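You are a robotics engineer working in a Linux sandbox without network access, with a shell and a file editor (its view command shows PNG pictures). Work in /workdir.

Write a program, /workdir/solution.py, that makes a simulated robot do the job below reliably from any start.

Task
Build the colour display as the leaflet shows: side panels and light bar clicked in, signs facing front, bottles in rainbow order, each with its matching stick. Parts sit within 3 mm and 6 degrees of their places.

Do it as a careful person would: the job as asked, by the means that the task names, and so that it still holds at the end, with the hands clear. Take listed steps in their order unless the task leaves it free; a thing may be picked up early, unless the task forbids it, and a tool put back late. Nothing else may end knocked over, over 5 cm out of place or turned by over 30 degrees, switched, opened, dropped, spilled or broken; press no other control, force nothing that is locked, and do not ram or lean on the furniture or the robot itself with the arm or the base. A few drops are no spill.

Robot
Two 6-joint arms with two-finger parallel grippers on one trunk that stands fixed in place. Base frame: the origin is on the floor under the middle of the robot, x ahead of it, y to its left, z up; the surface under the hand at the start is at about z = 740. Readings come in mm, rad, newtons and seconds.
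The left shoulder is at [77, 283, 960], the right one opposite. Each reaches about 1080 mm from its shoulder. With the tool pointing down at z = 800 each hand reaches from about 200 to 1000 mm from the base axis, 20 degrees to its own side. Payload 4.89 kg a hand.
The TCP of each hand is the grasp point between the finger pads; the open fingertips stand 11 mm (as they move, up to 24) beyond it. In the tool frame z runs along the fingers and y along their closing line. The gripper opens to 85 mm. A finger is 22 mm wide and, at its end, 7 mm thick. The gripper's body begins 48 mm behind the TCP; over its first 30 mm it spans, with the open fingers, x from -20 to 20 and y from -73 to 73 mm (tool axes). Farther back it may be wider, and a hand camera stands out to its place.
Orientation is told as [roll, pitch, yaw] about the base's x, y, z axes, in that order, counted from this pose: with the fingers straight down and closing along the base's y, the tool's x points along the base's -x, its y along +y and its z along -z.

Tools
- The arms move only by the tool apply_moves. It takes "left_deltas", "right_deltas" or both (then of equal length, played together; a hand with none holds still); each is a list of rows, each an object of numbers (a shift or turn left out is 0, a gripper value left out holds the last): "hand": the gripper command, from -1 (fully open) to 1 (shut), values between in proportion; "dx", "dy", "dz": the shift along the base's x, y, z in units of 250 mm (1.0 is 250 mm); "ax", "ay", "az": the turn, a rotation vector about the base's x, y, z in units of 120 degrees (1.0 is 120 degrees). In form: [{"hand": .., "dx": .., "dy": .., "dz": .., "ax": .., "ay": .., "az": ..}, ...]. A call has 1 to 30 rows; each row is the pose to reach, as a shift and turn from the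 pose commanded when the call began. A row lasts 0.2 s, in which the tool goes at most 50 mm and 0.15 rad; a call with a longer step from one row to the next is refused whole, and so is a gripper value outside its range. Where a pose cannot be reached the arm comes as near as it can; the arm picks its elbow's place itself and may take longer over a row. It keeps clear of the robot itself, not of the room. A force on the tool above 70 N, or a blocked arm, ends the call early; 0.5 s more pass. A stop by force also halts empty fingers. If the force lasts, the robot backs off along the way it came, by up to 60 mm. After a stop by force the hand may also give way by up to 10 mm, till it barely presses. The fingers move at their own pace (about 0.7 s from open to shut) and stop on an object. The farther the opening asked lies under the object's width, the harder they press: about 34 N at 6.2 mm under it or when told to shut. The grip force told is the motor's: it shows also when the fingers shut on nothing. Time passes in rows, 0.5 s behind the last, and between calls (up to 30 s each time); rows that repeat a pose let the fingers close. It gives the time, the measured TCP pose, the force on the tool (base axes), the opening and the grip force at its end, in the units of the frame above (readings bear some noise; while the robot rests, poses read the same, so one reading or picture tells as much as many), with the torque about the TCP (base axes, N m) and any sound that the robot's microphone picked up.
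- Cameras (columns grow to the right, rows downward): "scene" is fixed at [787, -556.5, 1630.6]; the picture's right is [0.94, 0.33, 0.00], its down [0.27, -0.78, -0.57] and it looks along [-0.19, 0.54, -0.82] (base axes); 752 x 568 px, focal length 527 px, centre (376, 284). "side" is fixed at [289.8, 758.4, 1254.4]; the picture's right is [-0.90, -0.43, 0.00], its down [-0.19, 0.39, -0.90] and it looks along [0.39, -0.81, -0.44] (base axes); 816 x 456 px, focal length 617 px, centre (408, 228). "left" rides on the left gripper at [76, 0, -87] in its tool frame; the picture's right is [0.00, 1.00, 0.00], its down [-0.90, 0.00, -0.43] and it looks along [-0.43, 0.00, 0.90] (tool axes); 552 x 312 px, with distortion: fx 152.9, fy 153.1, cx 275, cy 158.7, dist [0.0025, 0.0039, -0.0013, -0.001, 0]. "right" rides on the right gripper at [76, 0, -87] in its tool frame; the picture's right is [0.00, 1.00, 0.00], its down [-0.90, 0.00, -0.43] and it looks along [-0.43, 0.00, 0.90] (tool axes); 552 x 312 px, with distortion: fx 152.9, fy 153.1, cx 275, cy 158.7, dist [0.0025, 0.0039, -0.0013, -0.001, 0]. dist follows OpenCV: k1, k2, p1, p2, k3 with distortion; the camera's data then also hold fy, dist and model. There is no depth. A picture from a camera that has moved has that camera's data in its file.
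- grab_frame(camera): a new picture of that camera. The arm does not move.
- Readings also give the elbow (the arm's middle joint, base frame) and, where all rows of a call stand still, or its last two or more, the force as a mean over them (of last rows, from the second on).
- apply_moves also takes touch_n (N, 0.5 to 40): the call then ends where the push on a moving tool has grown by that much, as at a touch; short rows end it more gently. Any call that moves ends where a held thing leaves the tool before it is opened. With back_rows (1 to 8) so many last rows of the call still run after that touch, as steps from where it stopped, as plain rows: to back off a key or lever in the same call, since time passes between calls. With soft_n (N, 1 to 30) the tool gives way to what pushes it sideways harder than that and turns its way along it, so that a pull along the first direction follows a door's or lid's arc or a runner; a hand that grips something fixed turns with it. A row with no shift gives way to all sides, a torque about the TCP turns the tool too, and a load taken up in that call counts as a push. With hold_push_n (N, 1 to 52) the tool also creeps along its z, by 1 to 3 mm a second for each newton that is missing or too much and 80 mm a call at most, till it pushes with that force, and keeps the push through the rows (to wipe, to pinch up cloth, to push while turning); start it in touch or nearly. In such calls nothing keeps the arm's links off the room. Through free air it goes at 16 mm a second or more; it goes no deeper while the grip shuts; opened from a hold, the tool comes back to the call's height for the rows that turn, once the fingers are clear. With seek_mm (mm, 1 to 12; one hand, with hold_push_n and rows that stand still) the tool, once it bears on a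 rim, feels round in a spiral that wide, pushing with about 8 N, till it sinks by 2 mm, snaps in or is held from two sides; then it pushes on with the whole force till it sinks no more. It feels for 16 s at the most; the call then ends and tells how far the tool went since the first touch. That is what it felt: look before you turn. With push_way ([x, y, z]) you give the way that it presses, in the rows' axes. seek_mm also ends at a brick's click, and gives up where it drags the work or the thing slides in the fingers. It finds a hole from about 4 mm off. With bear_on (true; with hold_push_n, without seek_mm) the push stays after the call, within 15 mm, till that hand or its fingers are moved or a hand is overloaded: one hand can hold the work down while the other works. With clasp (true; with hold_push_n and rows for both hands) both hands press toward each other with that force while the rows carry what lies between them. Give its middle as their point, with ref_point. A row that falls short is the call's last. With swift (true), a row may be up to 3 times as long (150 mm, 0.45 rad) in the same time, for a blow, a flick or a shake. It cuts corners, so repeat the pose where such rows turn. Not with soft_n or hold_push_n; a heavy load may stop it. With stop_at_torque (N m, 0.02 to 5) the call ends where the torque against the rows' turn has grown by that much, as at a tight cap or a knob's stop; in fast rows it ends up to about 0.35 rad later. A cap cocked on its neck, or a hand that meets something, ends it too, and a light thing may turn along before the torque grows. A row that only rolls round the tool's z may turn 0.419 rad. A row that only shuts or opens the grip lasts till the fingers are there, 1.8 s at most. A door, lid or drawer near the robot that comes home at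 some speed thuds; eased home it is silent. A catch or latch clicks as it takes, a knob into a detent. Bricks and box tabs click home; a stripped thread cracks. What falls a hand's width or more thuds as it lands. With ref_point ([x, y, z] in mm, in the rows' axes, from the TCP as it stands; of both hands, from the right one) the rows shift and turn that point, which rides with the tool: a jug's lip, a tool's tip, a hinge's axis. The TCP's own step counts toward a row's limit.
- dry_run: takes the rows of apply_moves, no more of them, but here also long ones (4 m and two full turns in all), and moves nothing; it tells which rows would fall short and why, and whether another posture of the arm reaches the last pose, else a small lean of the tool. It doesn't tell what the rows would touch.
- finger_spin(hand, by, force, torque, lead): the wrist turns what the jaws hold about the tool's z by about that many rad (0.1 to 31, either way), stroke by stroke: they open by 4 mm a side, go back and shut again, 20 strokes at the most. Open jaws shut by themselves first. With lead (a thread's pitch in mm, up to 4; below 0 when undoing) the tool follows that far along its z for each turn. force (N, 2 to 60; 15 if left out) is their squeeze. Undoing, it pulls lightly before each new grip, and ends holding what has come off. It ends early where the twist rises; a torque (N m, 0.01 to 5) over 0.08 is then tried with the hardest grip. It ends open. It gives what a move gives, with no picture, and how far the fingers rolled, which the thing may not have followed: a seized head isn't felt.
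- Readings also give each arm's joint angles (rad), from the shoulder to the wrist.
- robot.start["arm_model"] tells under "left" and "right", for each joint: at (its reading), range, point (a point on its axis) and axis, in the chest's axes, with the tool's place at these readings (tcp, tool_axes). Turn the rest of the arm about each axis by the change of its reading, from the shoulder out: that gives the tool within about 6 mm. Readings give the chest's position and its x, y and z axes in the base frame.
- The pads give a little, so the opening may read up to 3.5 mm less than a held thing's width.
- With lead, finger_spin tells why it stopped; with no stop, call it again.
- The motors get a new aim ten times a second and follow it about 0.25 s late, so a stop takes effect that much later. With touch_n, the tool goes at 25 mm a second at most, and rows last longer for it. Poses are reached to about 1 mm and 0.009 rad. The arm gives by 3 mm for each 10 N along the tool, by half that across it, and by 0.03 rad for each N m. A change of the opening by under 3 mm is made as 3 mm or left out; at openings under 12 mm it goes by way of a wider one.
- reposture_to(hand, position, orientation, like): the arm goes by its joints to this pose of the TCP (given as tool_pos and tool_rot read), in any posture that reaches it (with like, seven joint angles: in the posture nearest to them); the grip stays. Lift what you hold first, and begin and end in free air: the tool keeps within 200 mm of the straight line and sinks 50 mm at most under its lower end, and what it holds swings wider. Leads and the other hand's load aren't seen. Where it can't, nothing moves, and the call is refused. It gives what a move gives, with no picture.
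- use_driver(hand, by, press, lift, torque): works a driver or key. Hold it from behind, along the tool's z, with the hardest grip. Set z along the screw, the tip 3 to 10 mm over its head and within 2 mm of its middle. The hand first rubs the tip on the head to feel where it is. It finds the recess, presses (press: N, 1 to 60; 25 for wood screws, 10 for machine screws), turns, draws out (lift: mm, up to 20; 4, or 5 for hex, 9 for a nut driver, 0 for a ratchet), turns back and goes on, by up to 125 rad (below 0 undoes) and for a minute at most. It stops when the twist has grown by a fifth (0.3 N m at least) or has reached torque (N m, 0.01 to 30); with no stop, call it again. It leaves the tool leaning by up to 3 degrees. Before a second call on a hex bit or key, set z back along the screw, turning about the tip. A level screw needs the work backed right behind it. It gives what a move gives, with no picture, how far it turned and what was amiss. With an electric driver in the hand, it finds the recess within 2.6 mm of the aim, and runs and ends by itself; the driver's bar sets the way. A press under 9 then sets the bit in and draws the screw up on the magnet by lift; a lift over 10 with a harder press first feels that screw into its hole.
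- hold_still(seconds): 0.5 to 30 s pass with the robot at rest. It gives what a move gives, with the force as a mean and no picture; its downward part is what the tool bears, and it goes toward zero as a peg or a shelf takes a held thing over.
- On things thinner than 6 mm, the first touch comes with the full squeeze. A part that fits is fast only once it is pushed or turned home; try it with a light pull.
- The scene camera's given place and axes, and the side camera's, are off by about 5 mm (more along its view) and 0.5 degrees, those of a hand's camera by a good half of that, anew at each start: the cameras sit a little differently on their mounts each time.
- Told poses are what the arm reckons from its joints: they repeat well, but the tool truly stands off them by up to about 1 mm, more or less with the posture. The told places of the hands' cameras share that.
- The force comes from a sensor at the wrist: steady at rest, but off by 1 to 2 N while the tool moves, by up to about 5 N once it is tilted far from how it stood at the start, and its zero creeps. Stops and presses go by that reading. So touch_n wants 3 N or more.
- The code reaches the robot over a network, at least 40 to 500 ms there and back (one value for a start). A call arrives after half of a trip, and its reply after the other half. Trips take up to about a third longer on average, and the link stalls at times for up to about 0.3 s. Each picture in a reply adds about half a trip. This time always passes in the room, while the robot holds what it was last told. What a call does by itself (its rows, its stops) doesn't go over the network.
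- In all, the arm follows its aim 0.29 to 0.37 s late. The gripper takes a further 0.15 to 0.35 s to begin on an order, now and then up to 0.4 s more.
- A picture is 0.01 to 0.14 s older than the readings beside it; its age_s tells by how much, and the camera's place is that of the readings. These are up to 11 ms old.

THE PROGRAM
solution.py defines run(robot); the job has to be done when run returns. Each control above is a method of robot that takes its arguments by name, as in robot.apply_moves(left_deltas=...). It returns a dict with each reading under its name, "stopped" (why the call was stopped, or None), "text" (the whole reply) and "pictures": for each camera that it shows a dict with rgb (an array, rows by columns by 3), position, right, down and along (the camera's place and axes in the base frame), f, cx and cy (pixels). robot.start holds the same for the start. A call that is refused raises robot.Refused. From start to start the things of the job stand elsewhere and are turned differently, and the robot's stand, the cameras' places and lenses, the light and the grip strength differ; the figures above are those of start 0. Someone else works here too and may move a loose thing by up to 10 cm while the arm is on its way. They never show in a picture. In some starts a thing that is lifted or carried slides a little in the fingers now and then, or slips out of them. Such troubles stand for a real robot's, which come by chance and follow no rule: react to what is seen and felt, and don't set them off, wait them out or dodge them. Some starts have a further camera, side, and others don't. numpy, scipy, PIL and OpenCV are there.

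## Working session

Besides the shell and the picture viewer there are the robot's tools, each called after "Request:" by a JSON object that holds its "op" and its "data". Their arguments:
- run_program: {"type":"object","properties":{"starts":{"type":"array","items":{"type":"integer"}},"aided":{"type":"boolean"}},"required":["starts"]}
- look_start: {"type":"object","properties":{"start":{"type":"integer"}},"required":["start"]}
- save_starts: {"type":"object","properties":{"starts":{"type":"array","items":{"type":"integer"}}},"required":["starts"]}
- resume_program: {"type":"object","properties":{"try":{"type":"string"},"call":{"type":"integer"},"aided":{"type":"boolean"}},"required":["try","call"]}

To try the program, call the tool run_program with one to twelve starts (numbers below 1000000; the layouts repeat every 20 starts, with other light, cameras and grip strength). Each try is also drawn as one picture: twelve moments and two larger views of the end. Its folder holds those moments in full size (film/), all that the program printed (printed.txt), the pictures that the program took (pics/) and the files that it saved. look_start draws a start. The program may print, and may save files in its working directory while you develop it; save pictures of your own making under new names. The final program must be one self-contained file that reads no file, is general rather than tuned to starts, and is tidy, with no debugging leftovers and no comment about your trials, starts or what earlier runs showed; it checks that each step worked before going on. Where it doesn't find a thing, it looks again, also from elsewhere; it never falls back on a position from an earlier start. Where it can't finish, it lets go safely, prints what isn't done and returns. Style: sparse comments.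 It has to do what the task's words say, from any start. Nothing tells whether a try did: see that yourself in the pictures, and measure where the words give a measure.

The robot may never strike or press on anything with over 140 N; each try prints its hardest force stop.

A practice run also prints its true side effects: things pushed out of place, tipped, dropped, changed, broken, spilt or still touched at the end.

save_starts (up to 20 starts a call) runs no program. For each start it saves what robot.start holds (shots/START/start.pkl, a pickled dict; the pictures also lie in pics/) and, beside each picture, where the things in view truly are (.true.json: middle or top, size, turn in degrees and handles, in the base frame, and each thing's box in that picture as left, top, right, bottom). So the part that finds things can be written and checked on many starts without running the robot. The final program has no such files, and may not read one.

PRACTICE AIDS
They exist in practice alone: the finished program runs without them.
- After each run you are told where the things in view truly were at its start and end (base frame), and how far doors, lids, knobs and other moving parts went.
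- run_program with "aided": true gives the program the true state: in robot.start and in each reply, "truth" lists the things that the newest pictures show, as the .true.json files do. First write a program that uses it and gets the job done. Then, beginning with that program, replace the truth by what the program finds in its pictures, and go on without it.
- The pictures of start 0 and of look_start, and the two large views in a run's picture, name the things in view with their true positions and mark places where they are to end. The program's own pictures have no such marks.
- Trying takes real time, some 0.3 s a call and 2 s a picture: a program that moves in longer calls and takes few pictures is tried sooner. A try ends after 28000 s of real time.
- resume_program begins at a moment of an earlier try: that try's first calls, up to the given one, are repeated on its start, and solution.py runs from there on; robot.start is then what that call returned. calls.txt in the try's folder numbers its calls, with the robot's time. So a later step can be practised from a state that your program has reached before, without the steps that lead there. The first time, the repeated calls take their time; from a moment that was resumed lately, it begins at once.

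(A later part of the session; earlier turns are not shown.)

```bash
cd /workdir && sed -n 1,420p src/e_job.py
```

```text
# ---------------------------------------------------------------- the job

# the leaflet leans behind the kit
BACKDROP = Shape([Solid(None, np.r_[grid((200, 340), across(480), 0), grid(340, across(480), 260)])])
FALLEN = [pose(yaw=yaw) @ pose(**side) for yaw in range(0, 360, 12)
          for side in ({}, {"roll": 90}, {"pitch": 90}, {"pitch": -90})]


class Job:
    def __init__(self, robot):
        self.robot = robot
        self.hands = [Hand(robot, "left"), Hand(robot, "right")]
        self.base = Part("base", BASE, None, (0, 0, 0), 0)
        self.parts = leaflet(self.base)
        self.holders = []
        self.done = set()

    # ---- getting about

    def other(self, hand):
        return self.hands[hand is self.hands[0]]

    def things(self, without=None):
        parts = [p for p in [self.base] + self.parts if p is not without and p.pose is not None]
        return [(p.shape, p.pose) for p in parts] + [(shape, self.base.pose @ T) for shape, T in self.holders]

    def ground(self, without, margin, extra=()):
        return Ground(self.things(without) + list(extra), self.base.pose[2, 3], margin)

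    def travel(self, hand, goal, exact=True):
        """Goes to the goal by a low way that is clear of the known things. An inexact goal may be raised."""
        ground = self.ground(hand.part, 10, [(BACKDROP, self.base.pose)])
        body = np.r_[hand.shape.skin[::7], gripper(2 * round(hand.opening / 2)).skin[::7]]
        if hand.part:
            body = np.r_[hand.shape.skin[::7], apply(inv(hand.grip), hand.part.shape.skin[::3])]

        def lift(T):
            return max(0, ground.lift(apply(T, body)) + 20)

        if not exact:
            goal = moved(goal, UP * lift(goal))
        front, ways = -self.base.pose[:3, 0], []
        for first, last in product((0, 45, 90, 135) if hand.part else (0, 90), repeat=2):
            a, b = moved(hand.aim, first * front), moved(goal, last * front)
            way = [hand.aim] + line(hand.aim, a, 12) + line(a, b, 12) + line(b, goal, 12)
            at = np.array([T[:3, 3] for T in way])
            run = np.r_[0, norm(np.diff(at[:, :2], axis=0), axis=1).cumsum()]
            needed = at[:, 2] + [lift(T) for T in way]
            heights = (needed - 2 * np.maximum(abs(run - run[:, None]) - 12, 0)).max(1)
            cost = len(way) * (heights.mean() - at[:, 2].min() + 40) + 10 * heights.max()
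            ways.append((cost, [moved(T, UP * (z - T[2, 3])) for T, z in zip(way, heights)]))
        way = min(ways, key=lambda w: w[0])[1]
        path = line(hand.aim, way[0], 40) + [way[0]]
        for T, after in zip(way, way[1:] + way[-1:]):
            shift, turn = gap(path[-1], after)
            if norm(shift) > 40 or norm(turn) > 0.12 or T is way[-1]:
                path += line(path[-1], T, 45)
        hand.follow(path + [way[-1]] + line(way[-1], goal, 30) + [goal], exact)

    def park(self, hand):
        spot = self.base.pose @ pose((-130, 480 * hand.outward, 220)) @ DOWN
        if norm(gap(spot, hand.pose)[0]) > 50:
            self.travel(hand, spot, exact=False)

    def back_off(self, hand, by=60):
        hand.shift(UP * by)
        hand.settle()

    def by_nearness(self, *poses):
        return sorted(self.hands, key=lambda h: max(norm(T[:2, 3] - h.shoulder) for T in poses) + 120 * h.dazzled)

    # ---- looking

    def view(self, hand, reply=None):
        reply = reply or self.robot.grab_frame(camera=hand.side)
        return View(reply["pictures"][hand.side], hand, [(h.shape, h.pose) for h in self.hands])

    def look(self, hand, at, pitch=-10, yaw=0):
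        """A picture with the shut fingers at this place in the base's frame."""
        hand.opening = 0
        self.travel(hand, self.base.pose @ pose(at, pitch=pitch, yaw=yaw) @ DOWN, exact=False)
        return self.view(hand)

    def look_round(self, hand, part, offsets):
        points = apply(inv(self.base.pose) @ part.pose, part.shape.skin)
        top = np.r_[points[:, :2].mean(0), points[:, 2].max()]
        return [self.look(hand, top + (x, y * hand.outward, z)) for x, y, z in offsets]

    def survey(self, hand):
        self.park(self.other(hand))
        spots = [(-30, -150, 175, -10), (90, 80, 175, 10), (-30, 200, 155, -10), (90, 270, 175, 0), (-30, 350, 155, -10)]
        return [self.look(hand, (x, y * hand.outward, z), pitch) for x, y, z, pitch in spots]

    def find_base(self):
        views = [self.view(hand, self.robot.start) for hand in self.hands]
        places = grid(np.arange(300, 1000, 10), np.arange(-500, 500, 10), 765)
        for x in (500, 700, None):
            found = Evidence(BASE, views, []).search(
                places, [pose(yaw=yaw) for yaw in range(-90, 90, 10)], (5, 5, 0, 0, 0, 3))
            fits = [refine(BASE, found[0][0] @ pose(yaw=yaw), [view], [], (8, 8, 8, 0, 0, 3))
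                    for view in views for yaw in (0, 180)]
            T, share = max(fits, key=lambda f: f[1])
            if share > 0.6:
                self.base.pose = T
                return
            for hand in self.hands if x else ():
                hand.follow(line(hand.aim, pose((x, 200 * hand.outward, 1080)) @ DOWN, 40), exact=False)
                views.append(self.view(hand))
        raise Failed("the base isn't to be seen")

    def calibrate(self, hand):
        self.park(self.other(hand))
        side = hand.outward
        views = [self.look(hand, (0, 100 * side, 215), 15)]
        self.base.pose = refine(BASE, self.base.pose, views, [], (8, 8, 8, 0, 0, 3), reaches=(7, 4, 2))[0]
        for rise in (0, 25):
            spots = [(0, 50 * side, 22, 0), (10, -20 * side, -25, 0), (0, 60, 0, 90), (0, -60, 0, -90)]
            views += [self.look(hand, (x, y, 100 + rise), pitch, yaw) for x, y, pitch, yaw in spots]
            self.base.pose, share = calibrate(hand, views, self.base.pose)
            hand.dazzled = np.mean([view.dazzled for view in views]) > 0.5
            if share > (0.35 if hand.dazzled else 0.7):
                return views
        raise Failed("the %s camera doesn't show the base clearly" % hand.side)

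    def measure(self, part, T, views):
        """The pose near T that fits the pictures best, and the share of its edges that they show."""
        others = self.things(part)
        if tilt(T) > 12:
            return refine(part.shape, T, views, others, (3, 3, 3, 8, 8, 4 * part.play[2]), T @ pose(part.middle))
        upright = pose(T[:3, 3], yaw=heading(T))
        return max((refine(part.shape, upright @ pose(pitch=lean), views, others, (2, 2, 0.4, *part.play))
                    for lean in part.leans), key=lambda f: f[1])

    def spot(self, part, views, fallen):
        """Seeks the part all over the board, standing or in any pose; tells whether it was found."""
        part.pose = None
        evidence = Evidence(part.shape, views, [t for t in self.things() if t[0].marks])
        xs, ys = np.arange(-200, 280, 4), np.arange(-480, 480, 4)
        level = part.stand + part.shape.marks[0][2][:, 2].mean()
        found = evidence.search(apply(self.base.pose, grid(xs, ys, level)),
                                [self.base.pose @ pose(yaw=yaw) for yaw in part.turns],
                                (3, 3, 0, 0, 0, 3 * (len(part.turns) > 1)))
        found = [(*self.measure(part, T, views), rating) for T, rating in found[:2] if rating > 0.2]
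        if fallen:
            guesses = evidence.search(apply(self.base.pose, grid(xs, ys, np.arange(-7, 125, 5))), FALLEN,
                                      (3, 3, 3, 10, 10, 10))
            found += [(*refine(part.shape, T, views, [], (3, 3, 3, 8, 8, 4 * part.play[2]), T @ pose(part.middle)),
                       rating - 0.1) for T, rating in guesses if rating > 0.25]
        if found:
            part.pose = max(found, key=lambda f: f[1] + f[2])[0]
        return bool(found)

    def take_stock(self):
        self.find_base()
        views = [view for hand in self.hands for view in self.calibrate(hand) + self.survey(hand)]
        for part in sorted(self.parts, key=lambda p: -len(p.shape.skin)):
            if self.spot(part, views, False) and part.holder:
                foot = part.shape.skin[part.shape.skin[:, 2] < part.holder - 1]
                holder = Shape([slab(None, *np.ptp(foot[:, :2], axis=0) + 10, (-part.stand, part.holder))])
                self.holders.append((holder, inv(self.base.pose) @ part.pose))
        panels = [p for p in self.parts[:2] if p.pose is not None]
        for panel, T in zip(panels, sorted((p.pose for p in panels), key=lambda T: T[1, 3])):
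            panel.pose = T

    def seek(self, part):
        """Finds a part that isn't where it was: first round there, then everywhere."""
        views = []
        if part.pose is not None:
            hand = self.by_nearness(part.pose)[0]
            self.park(self.other(hand))
            x, y, _ = apply(inv(self.base.pose) @ part.pose, part.middle)
            views += [self.look(hand, (x + dx, y + dy, 130)) for dx, dy in ((-40, 90), (60, 0), (-40, -90))]
            if self.spot(part, views, True):
                return
        if not self.spot(part, views + [view for hand in self.hands for view in self.survey(hand)], True):
            raise Failed("it isn't to be seen")

    def follow_board(self, views, on):
        """The board slides easily and takes everything on it along."""
        T, share = refine(BASE, self.base.pose, views, self.things(self.base), (2, 2, 0.4, 0, 0, 0.3))
        if share > 0.4:
            slide = T @ inv(self.base.pose)
            for part in [self.base] + self.parts:
                if part.pose is not None and all(hand.part is not part for hand in self.hands):
                    part.pose = slide @ part.pose
        if on is not self.base:
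            T, share = refine(on.shape, on.pose, views, self.things(on), (1, 1, 0.4, 0, 0, 0.2))
            if share > 0.4:
                on.pose = T

    def inspect_grip(self, hand):
        """Has the other hand look at how the held part sits in the fingers."""
        part, eye = hand.part, self.other(hand)
        views = [self.view(hand)]
        x, y, z = apply(inv(self.base.pose) @ part.pose, part.middle)
        eye.opening = 0
        for dx, dy, roll, pitch in ((-20, 165, -25, 0), (-130, 130, -20, -20)):
            at = (x + dx, y + dy * eye.outward, z + 50)
            self.travel(eye, self.base.pose @ pose(at, roll * eye.outward, pitch) @ DOWN, exact=False)
            views.append(self.view(eye))
        self.park(eye)
        self.follow_board(views, part.on)
        pads = hand.pose @ pose((0, 0, 12))
        fits = [refine(part.shape, pads @ pose(pitch=turn) @ inv(pads) @ moved(part.pose, -slide * UP), views,
                       self.things(part), (2, 0.2, 3, 0.4, 4, 0.2), pads)
                for slide, turn in ((0, 0), (5, 0), (10, 0), (15, 0), (0, -6), (0, 6))]
        T, share = max(fits, key=lambda f: f[1])
        if share > 0.35:
            part.pose, hand.grip = T, inv(T) @ hand.pose

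    # ---- taking

    def plan(self, part):
        """A hand, a turn of the part's frame and a grip that serve both where it stands and at its seat."""
        ground = self.ground(part, 0)
        opened = gripper(2 * round(part.width / 2) + 14).skin
        for hand in self.by_nearness(part.pose, part.seat) if tilt(part.pose) < 35 else ():
            self.park(self.other(hand))
            options = []
            for turn, grip in product(part.alike, part.grips):
                take, put = part.pose @ pose(yaw=turn) @ grip, part.seat @ grip
                twists = [heading(T @ DOWN) + 20 * hand.outward for T in (take, put)]
                cost = (50 * max(0, ground.lift(apply(take, opened))) + 3 * tilt(grip @ DOWN)
                        + max(map(abs, twists)) + 2 * abs(turn) * (turn < 180))
                options.append((cost, turn, grip, take, put))
            for _, turn, grip, take, put in sorted(options, key=lambda o: o[0])[:3]:
                if hand.reaches(moved(take, 45 * UP), take, blend(take, moved(put, 90 * UP), 0.5),
                                moved(put, (part.depth + 25) * UP), put):
                    return hand, turn, grip
        return None

    def take(self, part):
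        """Looks at the part from close by and grips it; False if it isn't there."""
        plan = self.plan(part)
        if not plan:
            return self.take_fallen(part)
        hand, turn, grip = plan
        part.pose = part.pose @ pose(yaw=turn)
        seated = part.in_seat()
        aside = -90 if abs(grip[1, 1]) > 0.5 else 0
        views = self.look_round(hand, part, [(-10, aside, 60)])
        hand.opening = part.width + 14
        self.travel(hand, moved(part.pose @ grip, 60 * UP), exact=False)
        views.append(self.view(hand))
        self.follow_board(views, self.base)
        T, share = self.measure(part, part.pose, views)
        if share < (0.2 if hand.dazzled else 0.7 if isinstance(part, Shelf) else 0.42):
            return False
        part.pose = T
        if not seated and tilt(T) < 3:
            square = pose(apply(T, (0, 0, grip[2, 3] - 12)), yaw=heading(T)) @ pose((0, 0, 12 - grip[2, 3]))
            grip = inv(T) @ square @ grip
        above = moved(T @ grip, 40 * UP)
        hand.follow(line(hand.aim, above, 20) + [above])
        if hand.shift(-40 * UP, 5, touch_n=8):
            raise Failed("the fingers met something")
        hand.close_on(part, grip, part.width)
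        return True

    def take_fallen(self, part):
        """Picks up a part that lies, and passes it to the other hand's proper grip."""
        giver = self.by_nearness(part.pose)[0]
        taker = self.other(giver)
        self.park(taker)
        views = self.look_round(giver, part, [(-20, 60, 50), (70, 0, 50), (-20, -60, 50)])
        T, share = self.measure(part, part.pose, views)
        if share < 0.3:
            return False
        part.pose = T
        floor = min(self.base.pose[2, 3], apply(T, part.shape.skin)[:, 2].min())
        ground = Ground(self.things(part), floor, 0)
        options = []
        for (pinch, width), pitch, yaw in product(part.pinches, range(0, 360, 10), (0, 180)):
            tool = T @ pinch @ pose(pitch=pitch) @ pose((0, 0, 10 - fingertip(width)), yaw=yaw)
            if tilt(tool @ DOWN) < 50:
                lift = max(0, ground.lift(apply(tool, gripper(width + 10).skin)))
                if lift < 11:
                    for grip in part.grips:
                        meeting, cost = self.meeting(giver, inv(T) @ tool, grip)
                        cost += tilt(tool @ DOWN) + 200 * abs(tool[2, 1]) + 0.2 * abs(heading(tool @ DOWN))
                        options.append((cost, tool, width, lift, meeting, grip))
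        for _, tool, width, lift, meeting, grip in sorted(options, key=lambda o: o[0])[:12]:
            if giver.reaches(moved(tool, 60 * UP), tool) and giver.reaches(meeting @ inv(T) @ tool):
                break
        else:
            raise Failed("it lies where the fingers can't get at it")
        giver.opening = width + 10
        self.travel(giver, moved(tool, 35 * UP))
        if giver.feel(35):
            giver.shift(UP * (0.6 + fingertip(width) - fingertip(width + 10)))
        giver.close_on(part, inv(T) @ giver.pose, width)
        self.back_off(giver, 40)
        self.travel(giver, meeting @ giver.grip)
        self.pass_over(giver, taker, grip)
        return True

    def meeting(self, giver, held, grip):
        """A pose of the part in which both tools point down and at each other, and how awkward it is."""
        a, b = held[:3, 2], grip[:3, 2]
        sideways = np.array([0, -giver.outward, 0])
        T = np.eye(4)
        T[:3, :3] = Rotation.align_vectors([-UP, sideways], [unit(a + b), unit(a - b)])[0].as_matrix()
        T[:3, 3] = (self.base.pose[0, 3] - 70, 0, self.base.pose[2, 3] + 230) - apply(T, grip[:3, 3])
        hands = [apply(T @ g, gripper(20).skin[::40]) for g in (held, grip)]
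        room = norm(hands[0][:, None] - hands[1], axis=2).min()
        twist = max(abs(heading(T @ g @ DOWN)) for g in (held, grip))
        return T, 20 * max(0, 20 - room) + 3 * max(0, twist - 120) + 60 * abs(a @ b) + tilt(grip @ DOWN)

    def pass_over(self, giver, taker, grip):
        part = giver.part
        taker.opening = part.width + 24
        self.travel(taker, part.pose @ grip @ pose((0, 0, -70)))
        views = [self.view(taker), self.view(giver)]
        pads = giver.pose @ pose((0, 0, 20))
        T = Evidence(part.shape, views, []).climb(part.pose, (1.5, 0.3, 1.5, 2, 5, 1), pads)[0]
        T = max((refine(part.shape, start, views, [], (2, 0.5, 2, 4, 6, 1), pads) for start in (part.pose, T)),
                key=lambda f: f[1])[0]
        giver.grip = inv(T) @ giver.pose
        before = T @ grip @ pose((0, 0, -45))
        taker.follow(line(taker.aim, before, 20) + line(before, T @ grip, 10))
        taker.close_on(part, grip, part.width)
        giver.let_go(14)
        giver.shift(-60 * giver.aim[:3, 2])
        self.park(giver)
        self.travel(taker, moved(part.seat @ grip, (part.depth + 30) * UP))
        self.inspect_grip(taker)

    # ---- putting

    def height(self, part):
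        return gap(part.seat, part.pose)[0][2]

    def aim_foot(self, hand, offset, height):
        """The pose to command for the foot to be at this offset from its seat, given how the tool truly tilts."""
        part = hand.part
        foot = hand.aim[:3, 3] + hand.pose[:3, :3] @ inv(hand.grip)[:3, 3]
        shift = apply(part.seat, (*offset, 0)) - foot
        return moved(hand.aim, (*shift[:2], height - self.height(part)))

    def hover(self, hand):
        part = hand.part
        return moved(part.seat @ pose(pitch=part.lean_in) @ hand.grip, (part.depth + 20) * UP)

    def lower(self, hand, offset, start):
        """Feels down at this offset from the seat; gives the height over it at which the part stops."""
        hand.play(line(hand.aim, self.aim_foot(hand, offset, start), 10))
        hand.feel(self.height(hand.part) + hand.part.sink)
        return self.height(hand.part)

    def feel_in(self, hand):
        """Dabs the part round its seat, likeliest place first, till it sinks in; False if it doesn't."""
        part = hand.part
        offsets = grid(across(3, 31), across(3, 31), 0)[:, :2]
        covers = np.prod(ramp(0.55, abs(offsets[:, None] - offsets), 0.5), axis=2)
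        belief = (1 + dot(offsets, offsets) / 1.2) ** -2.5
        start = self.height(part)
        for _ in range(9):
            height = self.lower(hand, offsets[(covers @ belief).argmax()], start)
            if height < part.depth - 3.5:
                return True
            if height > part.depth + 2:
                break
            missed = apply(inv(part.seat), part.pose[:3, 3])[:2]
            belief *= 1 - 0.9 * covers[norm(offsets - missed, axis=1).argmin()]
            start = height + 4
        return False

    def put(self, hand):
        part = hand.part
        self.travel(hand, self.hover(hand))
        views = [self.view(hand)]
        self.follow_board(views, part.on)
        if isinstance(part, (Stick, Bottle, Shelf)):
            T, share = refine(part.shape, part.pose, views, self.things(part), (0.5, 0.15, 0.3, 1, 0.7, 0.2),
                              hand.pose @ pose((0, 0, 12)), (2.5, 1.5, 1.5))
            if share > 0.5:
                part.pose, hand.grip = T, inv(T) @ hand.pose
        hand.clicked = False
        for _ in range(4):
            hand.play(line(hand.aim, self.hover(hand), 20))
            if self.feel_in(hand):
                return
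            self.back_off(hand, 20)
            self.inspect_grip(hand)
        raise Failed("it doesn't go in")

    def click_in(self, hand):
        part = hand.part
        if not hand.clicked:
            hand.press(24)
            hand.shift(UP * gap(hand.aim, hand.pose)[0], 5)
        hand.let_go()
        part.pose = part.seat
        self.back_off(hand)
        for y in (0, -50, 50) if isinstance(part, Bar) else (0, 0):
            if not hand.clicked:
                hand.opening = 0
                self.travel(hand, part.seat @ pose((0, y, 2 * part.middle[2] + 40), yaw=heading(hand.grip @ DOWN))
                            @ DOWN)
                hand.feel(25)
                hand.press(50)
                self.back_off(hand)
        if not hand.clicked:
            raise Failed("it didn't click")

    def release(self, hand):
        part = hand.part
        if part.clicks:
            return self.click_in(hand)
        if part.sink > 0 and self.height(part) > 2:
            hand.shift(-UP * (self.height(part) + 3), 1.5, touch_n=10)
        if isinstance(part, Stick):
            # it stays upright only with its foot against the slot's back wall
            hand.play(line(hand.aim, self.aim_foot(hand, (1.3, 0), self.height(part) + 0.7), 0.5))
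        hand.let_go(6 if isinstance(part, Sign) else 10)
        part.pose = part.seat
        hand.shift(70 * (-hand.aim[:3, 2] if isinstance(part, Sign) else UP))
        hand.settle()
```

```bash
cd /workdir && sed -n '421,$p' src/e_job.py; cat src/z_dev.py; cat dev/mk.sh; cat dev/h.py
```

```text
    def mount(self, part):
        if part.pose is None or not self.take(part):
            self.seek(part)
            return False
        hand = next(h for h in self.hands if h.part)
        if part.in_seat():
            hand.play(line(hand.aim, moved(self.hover(hand), -(part.depth + 18) * UP), 1.5))
            hand.feel(6)
        else:
            hand.shift(20 * UP, 6)
            self.put(hand)
        self.release(hand)
        return self.check(part, [self.view(hand)])

    def check(self, part, views):
        """Whether the pictures show the part upright in its seat."""
        others = self.things(part)
        fits = [refine(part.shape, part.seat @ pose((0, 0, 5), pitch=lean) @ pose((0, 0, -5)), views, others,
                       (0.4, 0.4, 0.3, 0.7, 0.7, 0.2), reaches=(2, 1.5)) for lean in part.leans]
        part.pose, share = max(fits, key=lambda f: f[1])
        return part.clicks or (share > 0.25 and part.straight())

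    def free_hands(self):
        """Sets down whatever is held and raises the hands."""
        for hand in self.hands:
            if hand.part:
                try:
                    hand.feel(200, 4)
                except Failed:
                    pass
                hand.let_go()
            if hand.pose[2, 3] < self.base.pose[2, 3] + 200:
                self.back_off(hand)

    def attempt(self, part):
        for _ in range(7):
            try:
                if self.mount(part):
                    self.done.add(part)
                    return
            except (Failed, self.robot.Refused) as trouble:
                print("%s: %s" % (part.name, trouble))
                self.free_hands()

    def review(self):
        """Looks the display over; gives the parts that turn out to be amiss."""
        views = []
        for hand in self.hands:
            self.park(self.other(hand))
            views += [self.look(hand, (x, y * hand.outward, z)) for x, y, z in ((-10, 50, 210), (-60, 170, 170))]
        self.follow_board(views, self.parts[3] if self.parts[3] in self.done else self.base)
        return [part for part in self.parts if part in self.done and not self.check(part, views)]

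    def build(self):
        for hand in self.hands:
            hand.settle()
        self.take_stock()
        todo = self.parts
        for _ in range(3):
            for part in todo:
                needs = self.parts[:2] if isinstance(part, Shelf) else [part.on]
                if all(p is self.base or p in self.done for p in needs):
                    self.attempt(part)
            todo = self.review()
            self.done -= set(todo)
            if not todo:
                break
        for hand in self.hands:
            self.park(hand)


def run(robot):
    job = Job(robot)
    try:
        job.build()
    except (Failed, robot.Refused) as trouble:
        print("Stopped:", trouble)
        if job.base.pose is not None:
            job.free_hands()
    missing = [part.name for part in job.parts if part not in job.done]
    print("Not done: " + ", ".join(missing) if missing else "The display is built.")


# ---- development overlay
import pickle, time, traceback
np.set_printoptions(precision=2,suppress=True,linewidth=200)
LOG=open('log.txt','w'); ST=dict(t=0,truth={},job=None,n=0); SH=[]
def log(*a): print('%.0f'%ST['t'],*a,file=LOG,flush=True)
def e6(T): return np.r_[T[:3,3],Rotation.from_matrix(T[:3,:3]).as_euler('xyz',degrees=True)].round(1)
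def tname(p): return {'shelf':'upper display shelf'}.get(p.name,p.name.replace(' bottle',' tester bottle').replace(' stick',' tester stick'))
def err(p,T=None):
    t=ST['truth'].get(tname(p)); T=p.pose if T is None else T
    if not t or T is None: return ''
    return 'ERR %s tilt %s/%.1f'%((apply(T,p.middle)-t['centre']).round(1),t['tilt'],tilt(T))
def wrap(cls,name,after=None,before=None):
    f=getattr(cls,name)
    def g(s,*a,**k):
        if before: before(s,*a,**k)
        r=f(s,*a,**k)
        if after: after(r,s,*a,**k)
        return r
    setattr(cls,name,g)
def truth(r):
    held=[tname(h.part) for h in ST['job'].hands if h.part] if ST['job'] else []
    for t in r.get('truth') or []:
        o=ST['truth'].get(t['name'])
        if o and t['name'] not in held and (norm(np.subtract(o['centre'],t['centre']))>2.5 or abs(o['tilt']-t['tilt'])>2): log('  MOVED',t['name'],np.subtract(t['centre'],o['centre']),t['yaw'],t['tilt'])
        ST['truth'][t['name']]=t
def onread(s,r):
    ST['t']=r['t']; s.F=np.array(r[s.side+'_wrist_force']); truth(r)
    x=[l[:110] for l in r['text'].split('\n') if not l.startswith(('left','right','chest','t:')) and 'as much as was asked' not in l]
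    if x and r['t']: log('  SAYS',s.side,*x)
wrap(Hand,'read',before=onread)
def rel(p): return e6(inv(ST['job'].base.pose)@p.pose) if p.pose is not None else None
_view=Job.view
def view(s,hand,reply=None):
    reply=reply or s.robot.grab_frame(camera=hand.side); truth(reply)
    p=dict(reply['pictures'][hand.side]); p.update(name=len(SH),cam=hand.side,tp=hand.pose[:3,3],tR=hand.pose[:3,:3],w=hand.width,hands={g.side:(g.pose,g.width) for g in s.hands},truth=list(ST['truth'].values()),t=ST['t'],poses={q.name:q.pose for q in [s.base]+s.parts},mounts={g.side:(g.mount,g.balance) for g in s.hands})
    SH.append(p); v=_view(s,hand,reply); v.name=p['name']; return v
Job.view=view
_refine=refine
def refine(shape,T,views,*a,**k):
    r=_refine(shape,T,views,*a,**k); who=[f.name for f in traceback.extract_stack() if f.name[0]!='<' and f.name!='g'][-2]
    log('    fit',who,shape.solids[0].colour,[v.name for v in views][:4],e6(inv(T)@r[0]),'%.2f'%r[1]); return r
wrap(Job,'calibrate',lambda r,s,h:log('CAL',h.side,e6(s.base.pose),e6(h.mount),h.balance,h.dazzled))
wrap(Job,'spot',lambda r,s,p,v,f:log('SPOT',p.name,r,rel(p),err(p)))
wrap(Evidence,'search',lambda r,s,*a:log('    search',[(e6(T).round().tolist(),round(float(q),2)) for T,q in r[:3]]))
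wrap(Job,'mount',before=lambda s,p:log('MOUNT',p.name,rel(p)))
wrap(Job,'seek',before=lambda s,p:log('SEEK',p.name))
wrap(Job,'check',lambda r,s,p,v:log('  CHECK',p.name,r,e6(inv(p.seat)@p.pose),err(p)))
wrap(Hand,'close_on',lambda r,s,p,g,w:log('  GRIP',s.side,p.name,s.width,s.F,e6(g@DOWN),err(p)))
wrap(Hand,'let_go',before=lambda s,*a:s.part and log('  LETGO',s.part.name,e6(inv(s.part.seat)@s.part.pose),s.F,err(s.part)))
wrap(Hand,'press',lambda r,s,f:log('  PRESS',f,s.F,s.pose[:3,3]))
wrap(Hand,'reaches',lambda r,s,*p:r or log('  NOREACH',s.side,[e6(T@DOWN).round().tolist() for T in (p[0],p[-1])]))
wrap(Hand,'arrived',lambda r,s,g:r or log('  OFF',s.side,e6(g@DOWN),*gap(g,s.pose)))
wrap(Job,'lower',lambda r,s,h,o,st:log('  DAB',h.part.name,o,e6(inv(h.part.seat)@h.part.pose),h.F,err(h.part)))
wrap(Job,'inspect_grip',lambda r,s,h:log('  INSPECT',h.part.name,e6(h.grip@DOWN),err(h.part)))
wrap(Job,'build',before=lambda s:ST.update(job=s))
_free=Job.free_hands
def free(s): log('TROUBLE',traceback.format_exc().strip().split('\n')[-1][:200],[f.name for f in traceback.extract_tb(__import__('sys').exc_info()[2]) if f.name!='g']); _free(s)
Job.free_hands=free
_run=run
def run(robot):
    try: _run(robot)
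    finally: log('CPU',time.process_time()); pickle.dump(SH,open('shots.pkl','wb'))
cd /workdir; cat src/[a-y]_*.py $@ > solution.py; python3 -m py_compile solution.py; wc -l solution.py; date
import glob,pickle,time,sys
exec(''.join(open(f).read() for f in sorted(glob.glob('/workdir/src/[a-y]_*.py'))))
from vis import save,tile,up
np.set_printoptions(precision=2,suppress=True,linewidth=170)
class FH:
    def __init__(s): s.mount=np.eye(4); s.balance=np.ones(3)
def load(run):
    H={'left':FH(),'right':FH()}; V={}
    for p in pickle.load(open(f'/workdir/runs/{run}/shots.pkl','rb')):
        if p['cam'] not in H: continue
        T=np.eye(4); T[:3,:3]=p['tR']; T[:3,3]=p['tp']
        g=[(gripper(round(w)),P) for P,w in p['hands'].values()] if 'hands' in p else [(gripper(round(p['w'])),T)]
        v=View(p,H[p['cam']],g); v.tool=T; v.truth={t['name']:t for t in p.get('truth') or []}; v.name=p['name']; V[p['name']]=v
    return H,V
def e6(T): return np.r_[T[:3,3],Rotation.from_matrix(T[:3,:3]).as_euler('xyz',degrees=True)]
def draw(v,shape,T,others=(),s=3,crop=True,pad=15,reach=1.5):
    im=up(v.rgb.clip(0,255).astype(np.uint8),s); S=list(outline(v,shape,T,others))
    e=find_edges(v,S,inv(v.pose)@T,reach); uv=v.project(apply(T,e[:,:3]))
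    for a,b,w in zip(uv,e[:,3:5],e[:,7]):
        a=tuple(((a+.5)*s-.5).round().astype(int)); b=tuple(((b+.5)*s-.5).round().astype(int))
        if w>.3: cv2.line(im,a,b,(255,255,0),1)
        cv2.circle(im,a,1 if s>3 else 0,(0,255,0) if w>.3 else (255,0,0),-1)
    if crop:
        q=v.project(apply(T,shape.skin)); lo=(q.min(0)-pad).clip(0).astype(int)*s; hi=(q.max(0)+pad).astype(int)*s; im=im[lo[1]:hi[1],lo[0]:hi[0]]
    return im[::-1,::-1].copy()
RUNS9=(('009_start13',(647,0)),('009_start2',(697,50)),('009_start9',(697,-150)),('009_start18',(647,-100)))
def cal9(run,b):
    H,V=load(run)
    for s in H: T,sh=calibrate(H[s],[V[s[0]+'c%d'%i] for i in range(5)],pose([*b,749]))
    return H,V,T
BOT=dict(red=(10,210),yellow=(10,265),blue=(10,320),purple=(-55,185),pink=(-55,235),orange=(-55,290),green=(-55,345))
STK=dict(yellow=(-68,-195),pink=(-68,-241),green=(-68,-287),red=(-68,-333),blue=(-18,-218),orange=(-18,-264),purple=(-18,-310))
```

```bash
cd /workdir && bash dev/mk.sh src/z_dev.py
```

```text
1278 solution.py
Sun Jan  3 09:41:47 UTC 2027
```

Request:
{"op": "run_program", "data": {"starts": [3,4], "aided": true}}

```text
start 3: the program ran to its end; ended at 840 s after 494 calls; force stops 0; side effects: none; picture: runs/014_start3/film.png
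truly, at the start (base frame, mm): upper display shelf middle [779.0, -50.0, 756.0], turned -90.0 degrees; header sign middle [795.0, -328.0, 809.0], turned -90.0 degrees; red tester bottle middle [657.0, 160.0, 784.0], turned -115.0 degrees; orange tester bottle middle [592.0, 240.0, 784.0], turned -78.0 degrees; yellow tester bottle middle [657.0, 215.0, 784.0], turned -91.0 degrees; red tester stick middle [580.0, -383.0, 788.0], turned -90.0 degrees; orange tester stick middle [630.0, -314.0, 788.0], turned -90.0 degrees; yellow tester stick middle [580.0, -245.0, 788.0], turned -90.0 degrees; green tester bottle middle [592.0, 295.0, 784.0], turned -104.0 degrees; blue tester bottle middle [657.0, 270.0, 784.0], turned -67.0 degrees; purple tester bottle middle [592.0, 135.0, 784.0], turned -80.0 degrees; pink tester bottle middle [592.0, 185.0, 784.0], turned -93.0 degrees; green tester stick middle [580.0, -337.0, 788.0], turned -90.0 degrees; blue tester stick middle [630.0, -268.0, 788.0], turned -90.0 degrees; purple tester stick middle [630.0, -360.0, 788.0], turned -90.0 degrees; pink tester stick middle [580.0, -291.0, 788.0], turned -90.0 degrees
truly, at the end (base frame, mm): upper display shelf middle [688.0, -50.0, 830.0], turned -90.0 degrees; header sign middle [707.0, -50.0, 885.0], turned -90.0 degrees; red tester bottle middle [678.0, 33.0, 863.0], turned -115.0 degrees; orange tester bottle middle [679.0, -38.0, 863.0], turned -78.0 degrees; yellow tester bottle middle [679.0, -108.0, 863.0], turned -92.0 degrees; red tester stick middle [681.0, -1.0, 868.0], turned -90.0 degrees; orange tester stick middle [680.0, -71.0, 868.0], turned -90.0 degrees; yellow tester stick middle [680.0, -141.0, 868.0], turned -90.0 degrees; green tester bottle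 middle [620.0, 67.0, 791.0], turned -104.0 degrees; blue tester bottle middle [622.0, -3.0, 791.0], turned -66.0 degrees; purple tester bottle middle [621.0, -73.0, 791.0], turned -79.0 degrees; pink tester bottle middle [621.0, -142.0, 791.0], turned -93.0 degrees; green tester stick middle [622.0, 34.0, 795.0], turned -91.0 degrees; blue tester stick middle [623.0, -36.0, 795.0], turned -90.0 degrees; purple tester stick middle [623.0, -106.0, 795.0], turned -90.0 degrees; pink tester stick middle [623.0, -176.0, 795.0], turned -92.0 degrees
The display is built.

start 4: the program ran to its end; ended at 1411 s after 852 calls; force stops 0; side effects: none; picture: runs/014_start4/film.png
truly, at the start (base frame, mm): upper display shelf middle [679.0, -100.0, 756.0], turned -90.0 degrees; header sign middle [695.0, -378.0, 809.0], turned -90.0 degrees; red tester bottle middle [557.0, 110.0, 784.0], turned -115.0 degrees; orange tester bottle middle [492.0, 190.0, 784.0], turned -78.0 degrees; yellow tester bottle middle [557.0, 165.0, 784.0], turned -91.0 degrees; red tester stick middle [481.0, -433.0, 788.0], turned -90.0 degrees; orange tester stick middle [530.0, -364.0, 788.0], turned -90.0 degrees; yellow tester stick middle [480.0, -295.0, 788.0], turned -90.0 degrees; green tester bottle middle [492.0, 245.0, 784.0], turned -104.0 degrees; blue tester bottle middle [557.0, 220.0, 784.0], turned -67.0 degrees; purple tester bottle middle [492.0, 85.0, 784.0], turned -80.0 degrees; pink tester bottle middle [492.0, 135.0, 784.0], turned -93.0 degrees; green tester stick middle [480.0, -387.0, 788.0], turned -90.0 degrees; blue tester stick middle [530.0, -318.0, 788.0], turned -90.0 degrees; purple tester stick middle [530.0, -410.0, 788.0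], turned -90.0 degrees; pink tester stick middle [480.0, -341.0, 788.0], turned -90.0 degrees
truly, at the end (base frame, mm): upper display shelf middle [587.0, -99.0, 830.0], turned -90.0 degrees; header sign middle [606.0, -99.0, 885.0], turned -90.0 degrees; red tester bottle middle [578.0, -18.0, 863.0], turned -116.0 degrees; orange tester bottle middle [578.0, -87.0, 863.0], turned -77.0 degrees; yellow tester bottle middle [578.0, -158.0, 863.0], turned -91.0 degrees; red tester stick middle [583.0, -50.0, 867.0], turned -90.0 degrees; orange tester stick middle [583.0, -120.0, 867.0], turned -90.0 degrees; yellow tester stick middle [583.0, -190.0, 867.0], turned -90.0 degrees; green tester bottle middle [520.0, 17.0, 791.0], turned -104.0 degrees; blue tester bottle middle [521.0, -53.0, 791.0], turned -68.0 degrees; purple tester bottle middle [521.0, -123.0, 791.0], turned -79.0 degrees; pink tester bottle middle [521.0, -193.0, 791.0], turned -95.0 degrees; green tester stick middle [522.0, -16.0, 795.0], turned -90.0 degrees; blue tester stick middle [525.0, -86.0, 795.0], turned -90.0 degrees; purple tester stick middle [522.0, -156.0, 795.0], turned -90.0 degrees; pink tester stick middle [523.0, -226.0, 795.0], turned -90.0 degrees
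red stick: the fingers met something
orange stick: the fingers met something
orange stick: the fingers met something
blue stick: the fingers met something
blue stick: the fingers met something
blue stick: the fingers met something
blue stick: the fingers met something
blue stick: the fingers met something
blue stick: the fingers met something
blue stick: the fingers met something
red stick: the fingers met something
red stick: the fingers met something
red stick: the fingers met something
red stick: the fingers met something
red stick: the fingers met something
red stick: the fingers met something
yellow stick: the fingers met something
yellow stick: the fingers met something
yellow stick: the fingers met something
yellow stick: the fingers met something
yellow stick: the fingers met something
yellow stick: the fingers met something
yellow stick: the fingers met something
Not done: red stick, orange stick, yellow stick, blue stick
```

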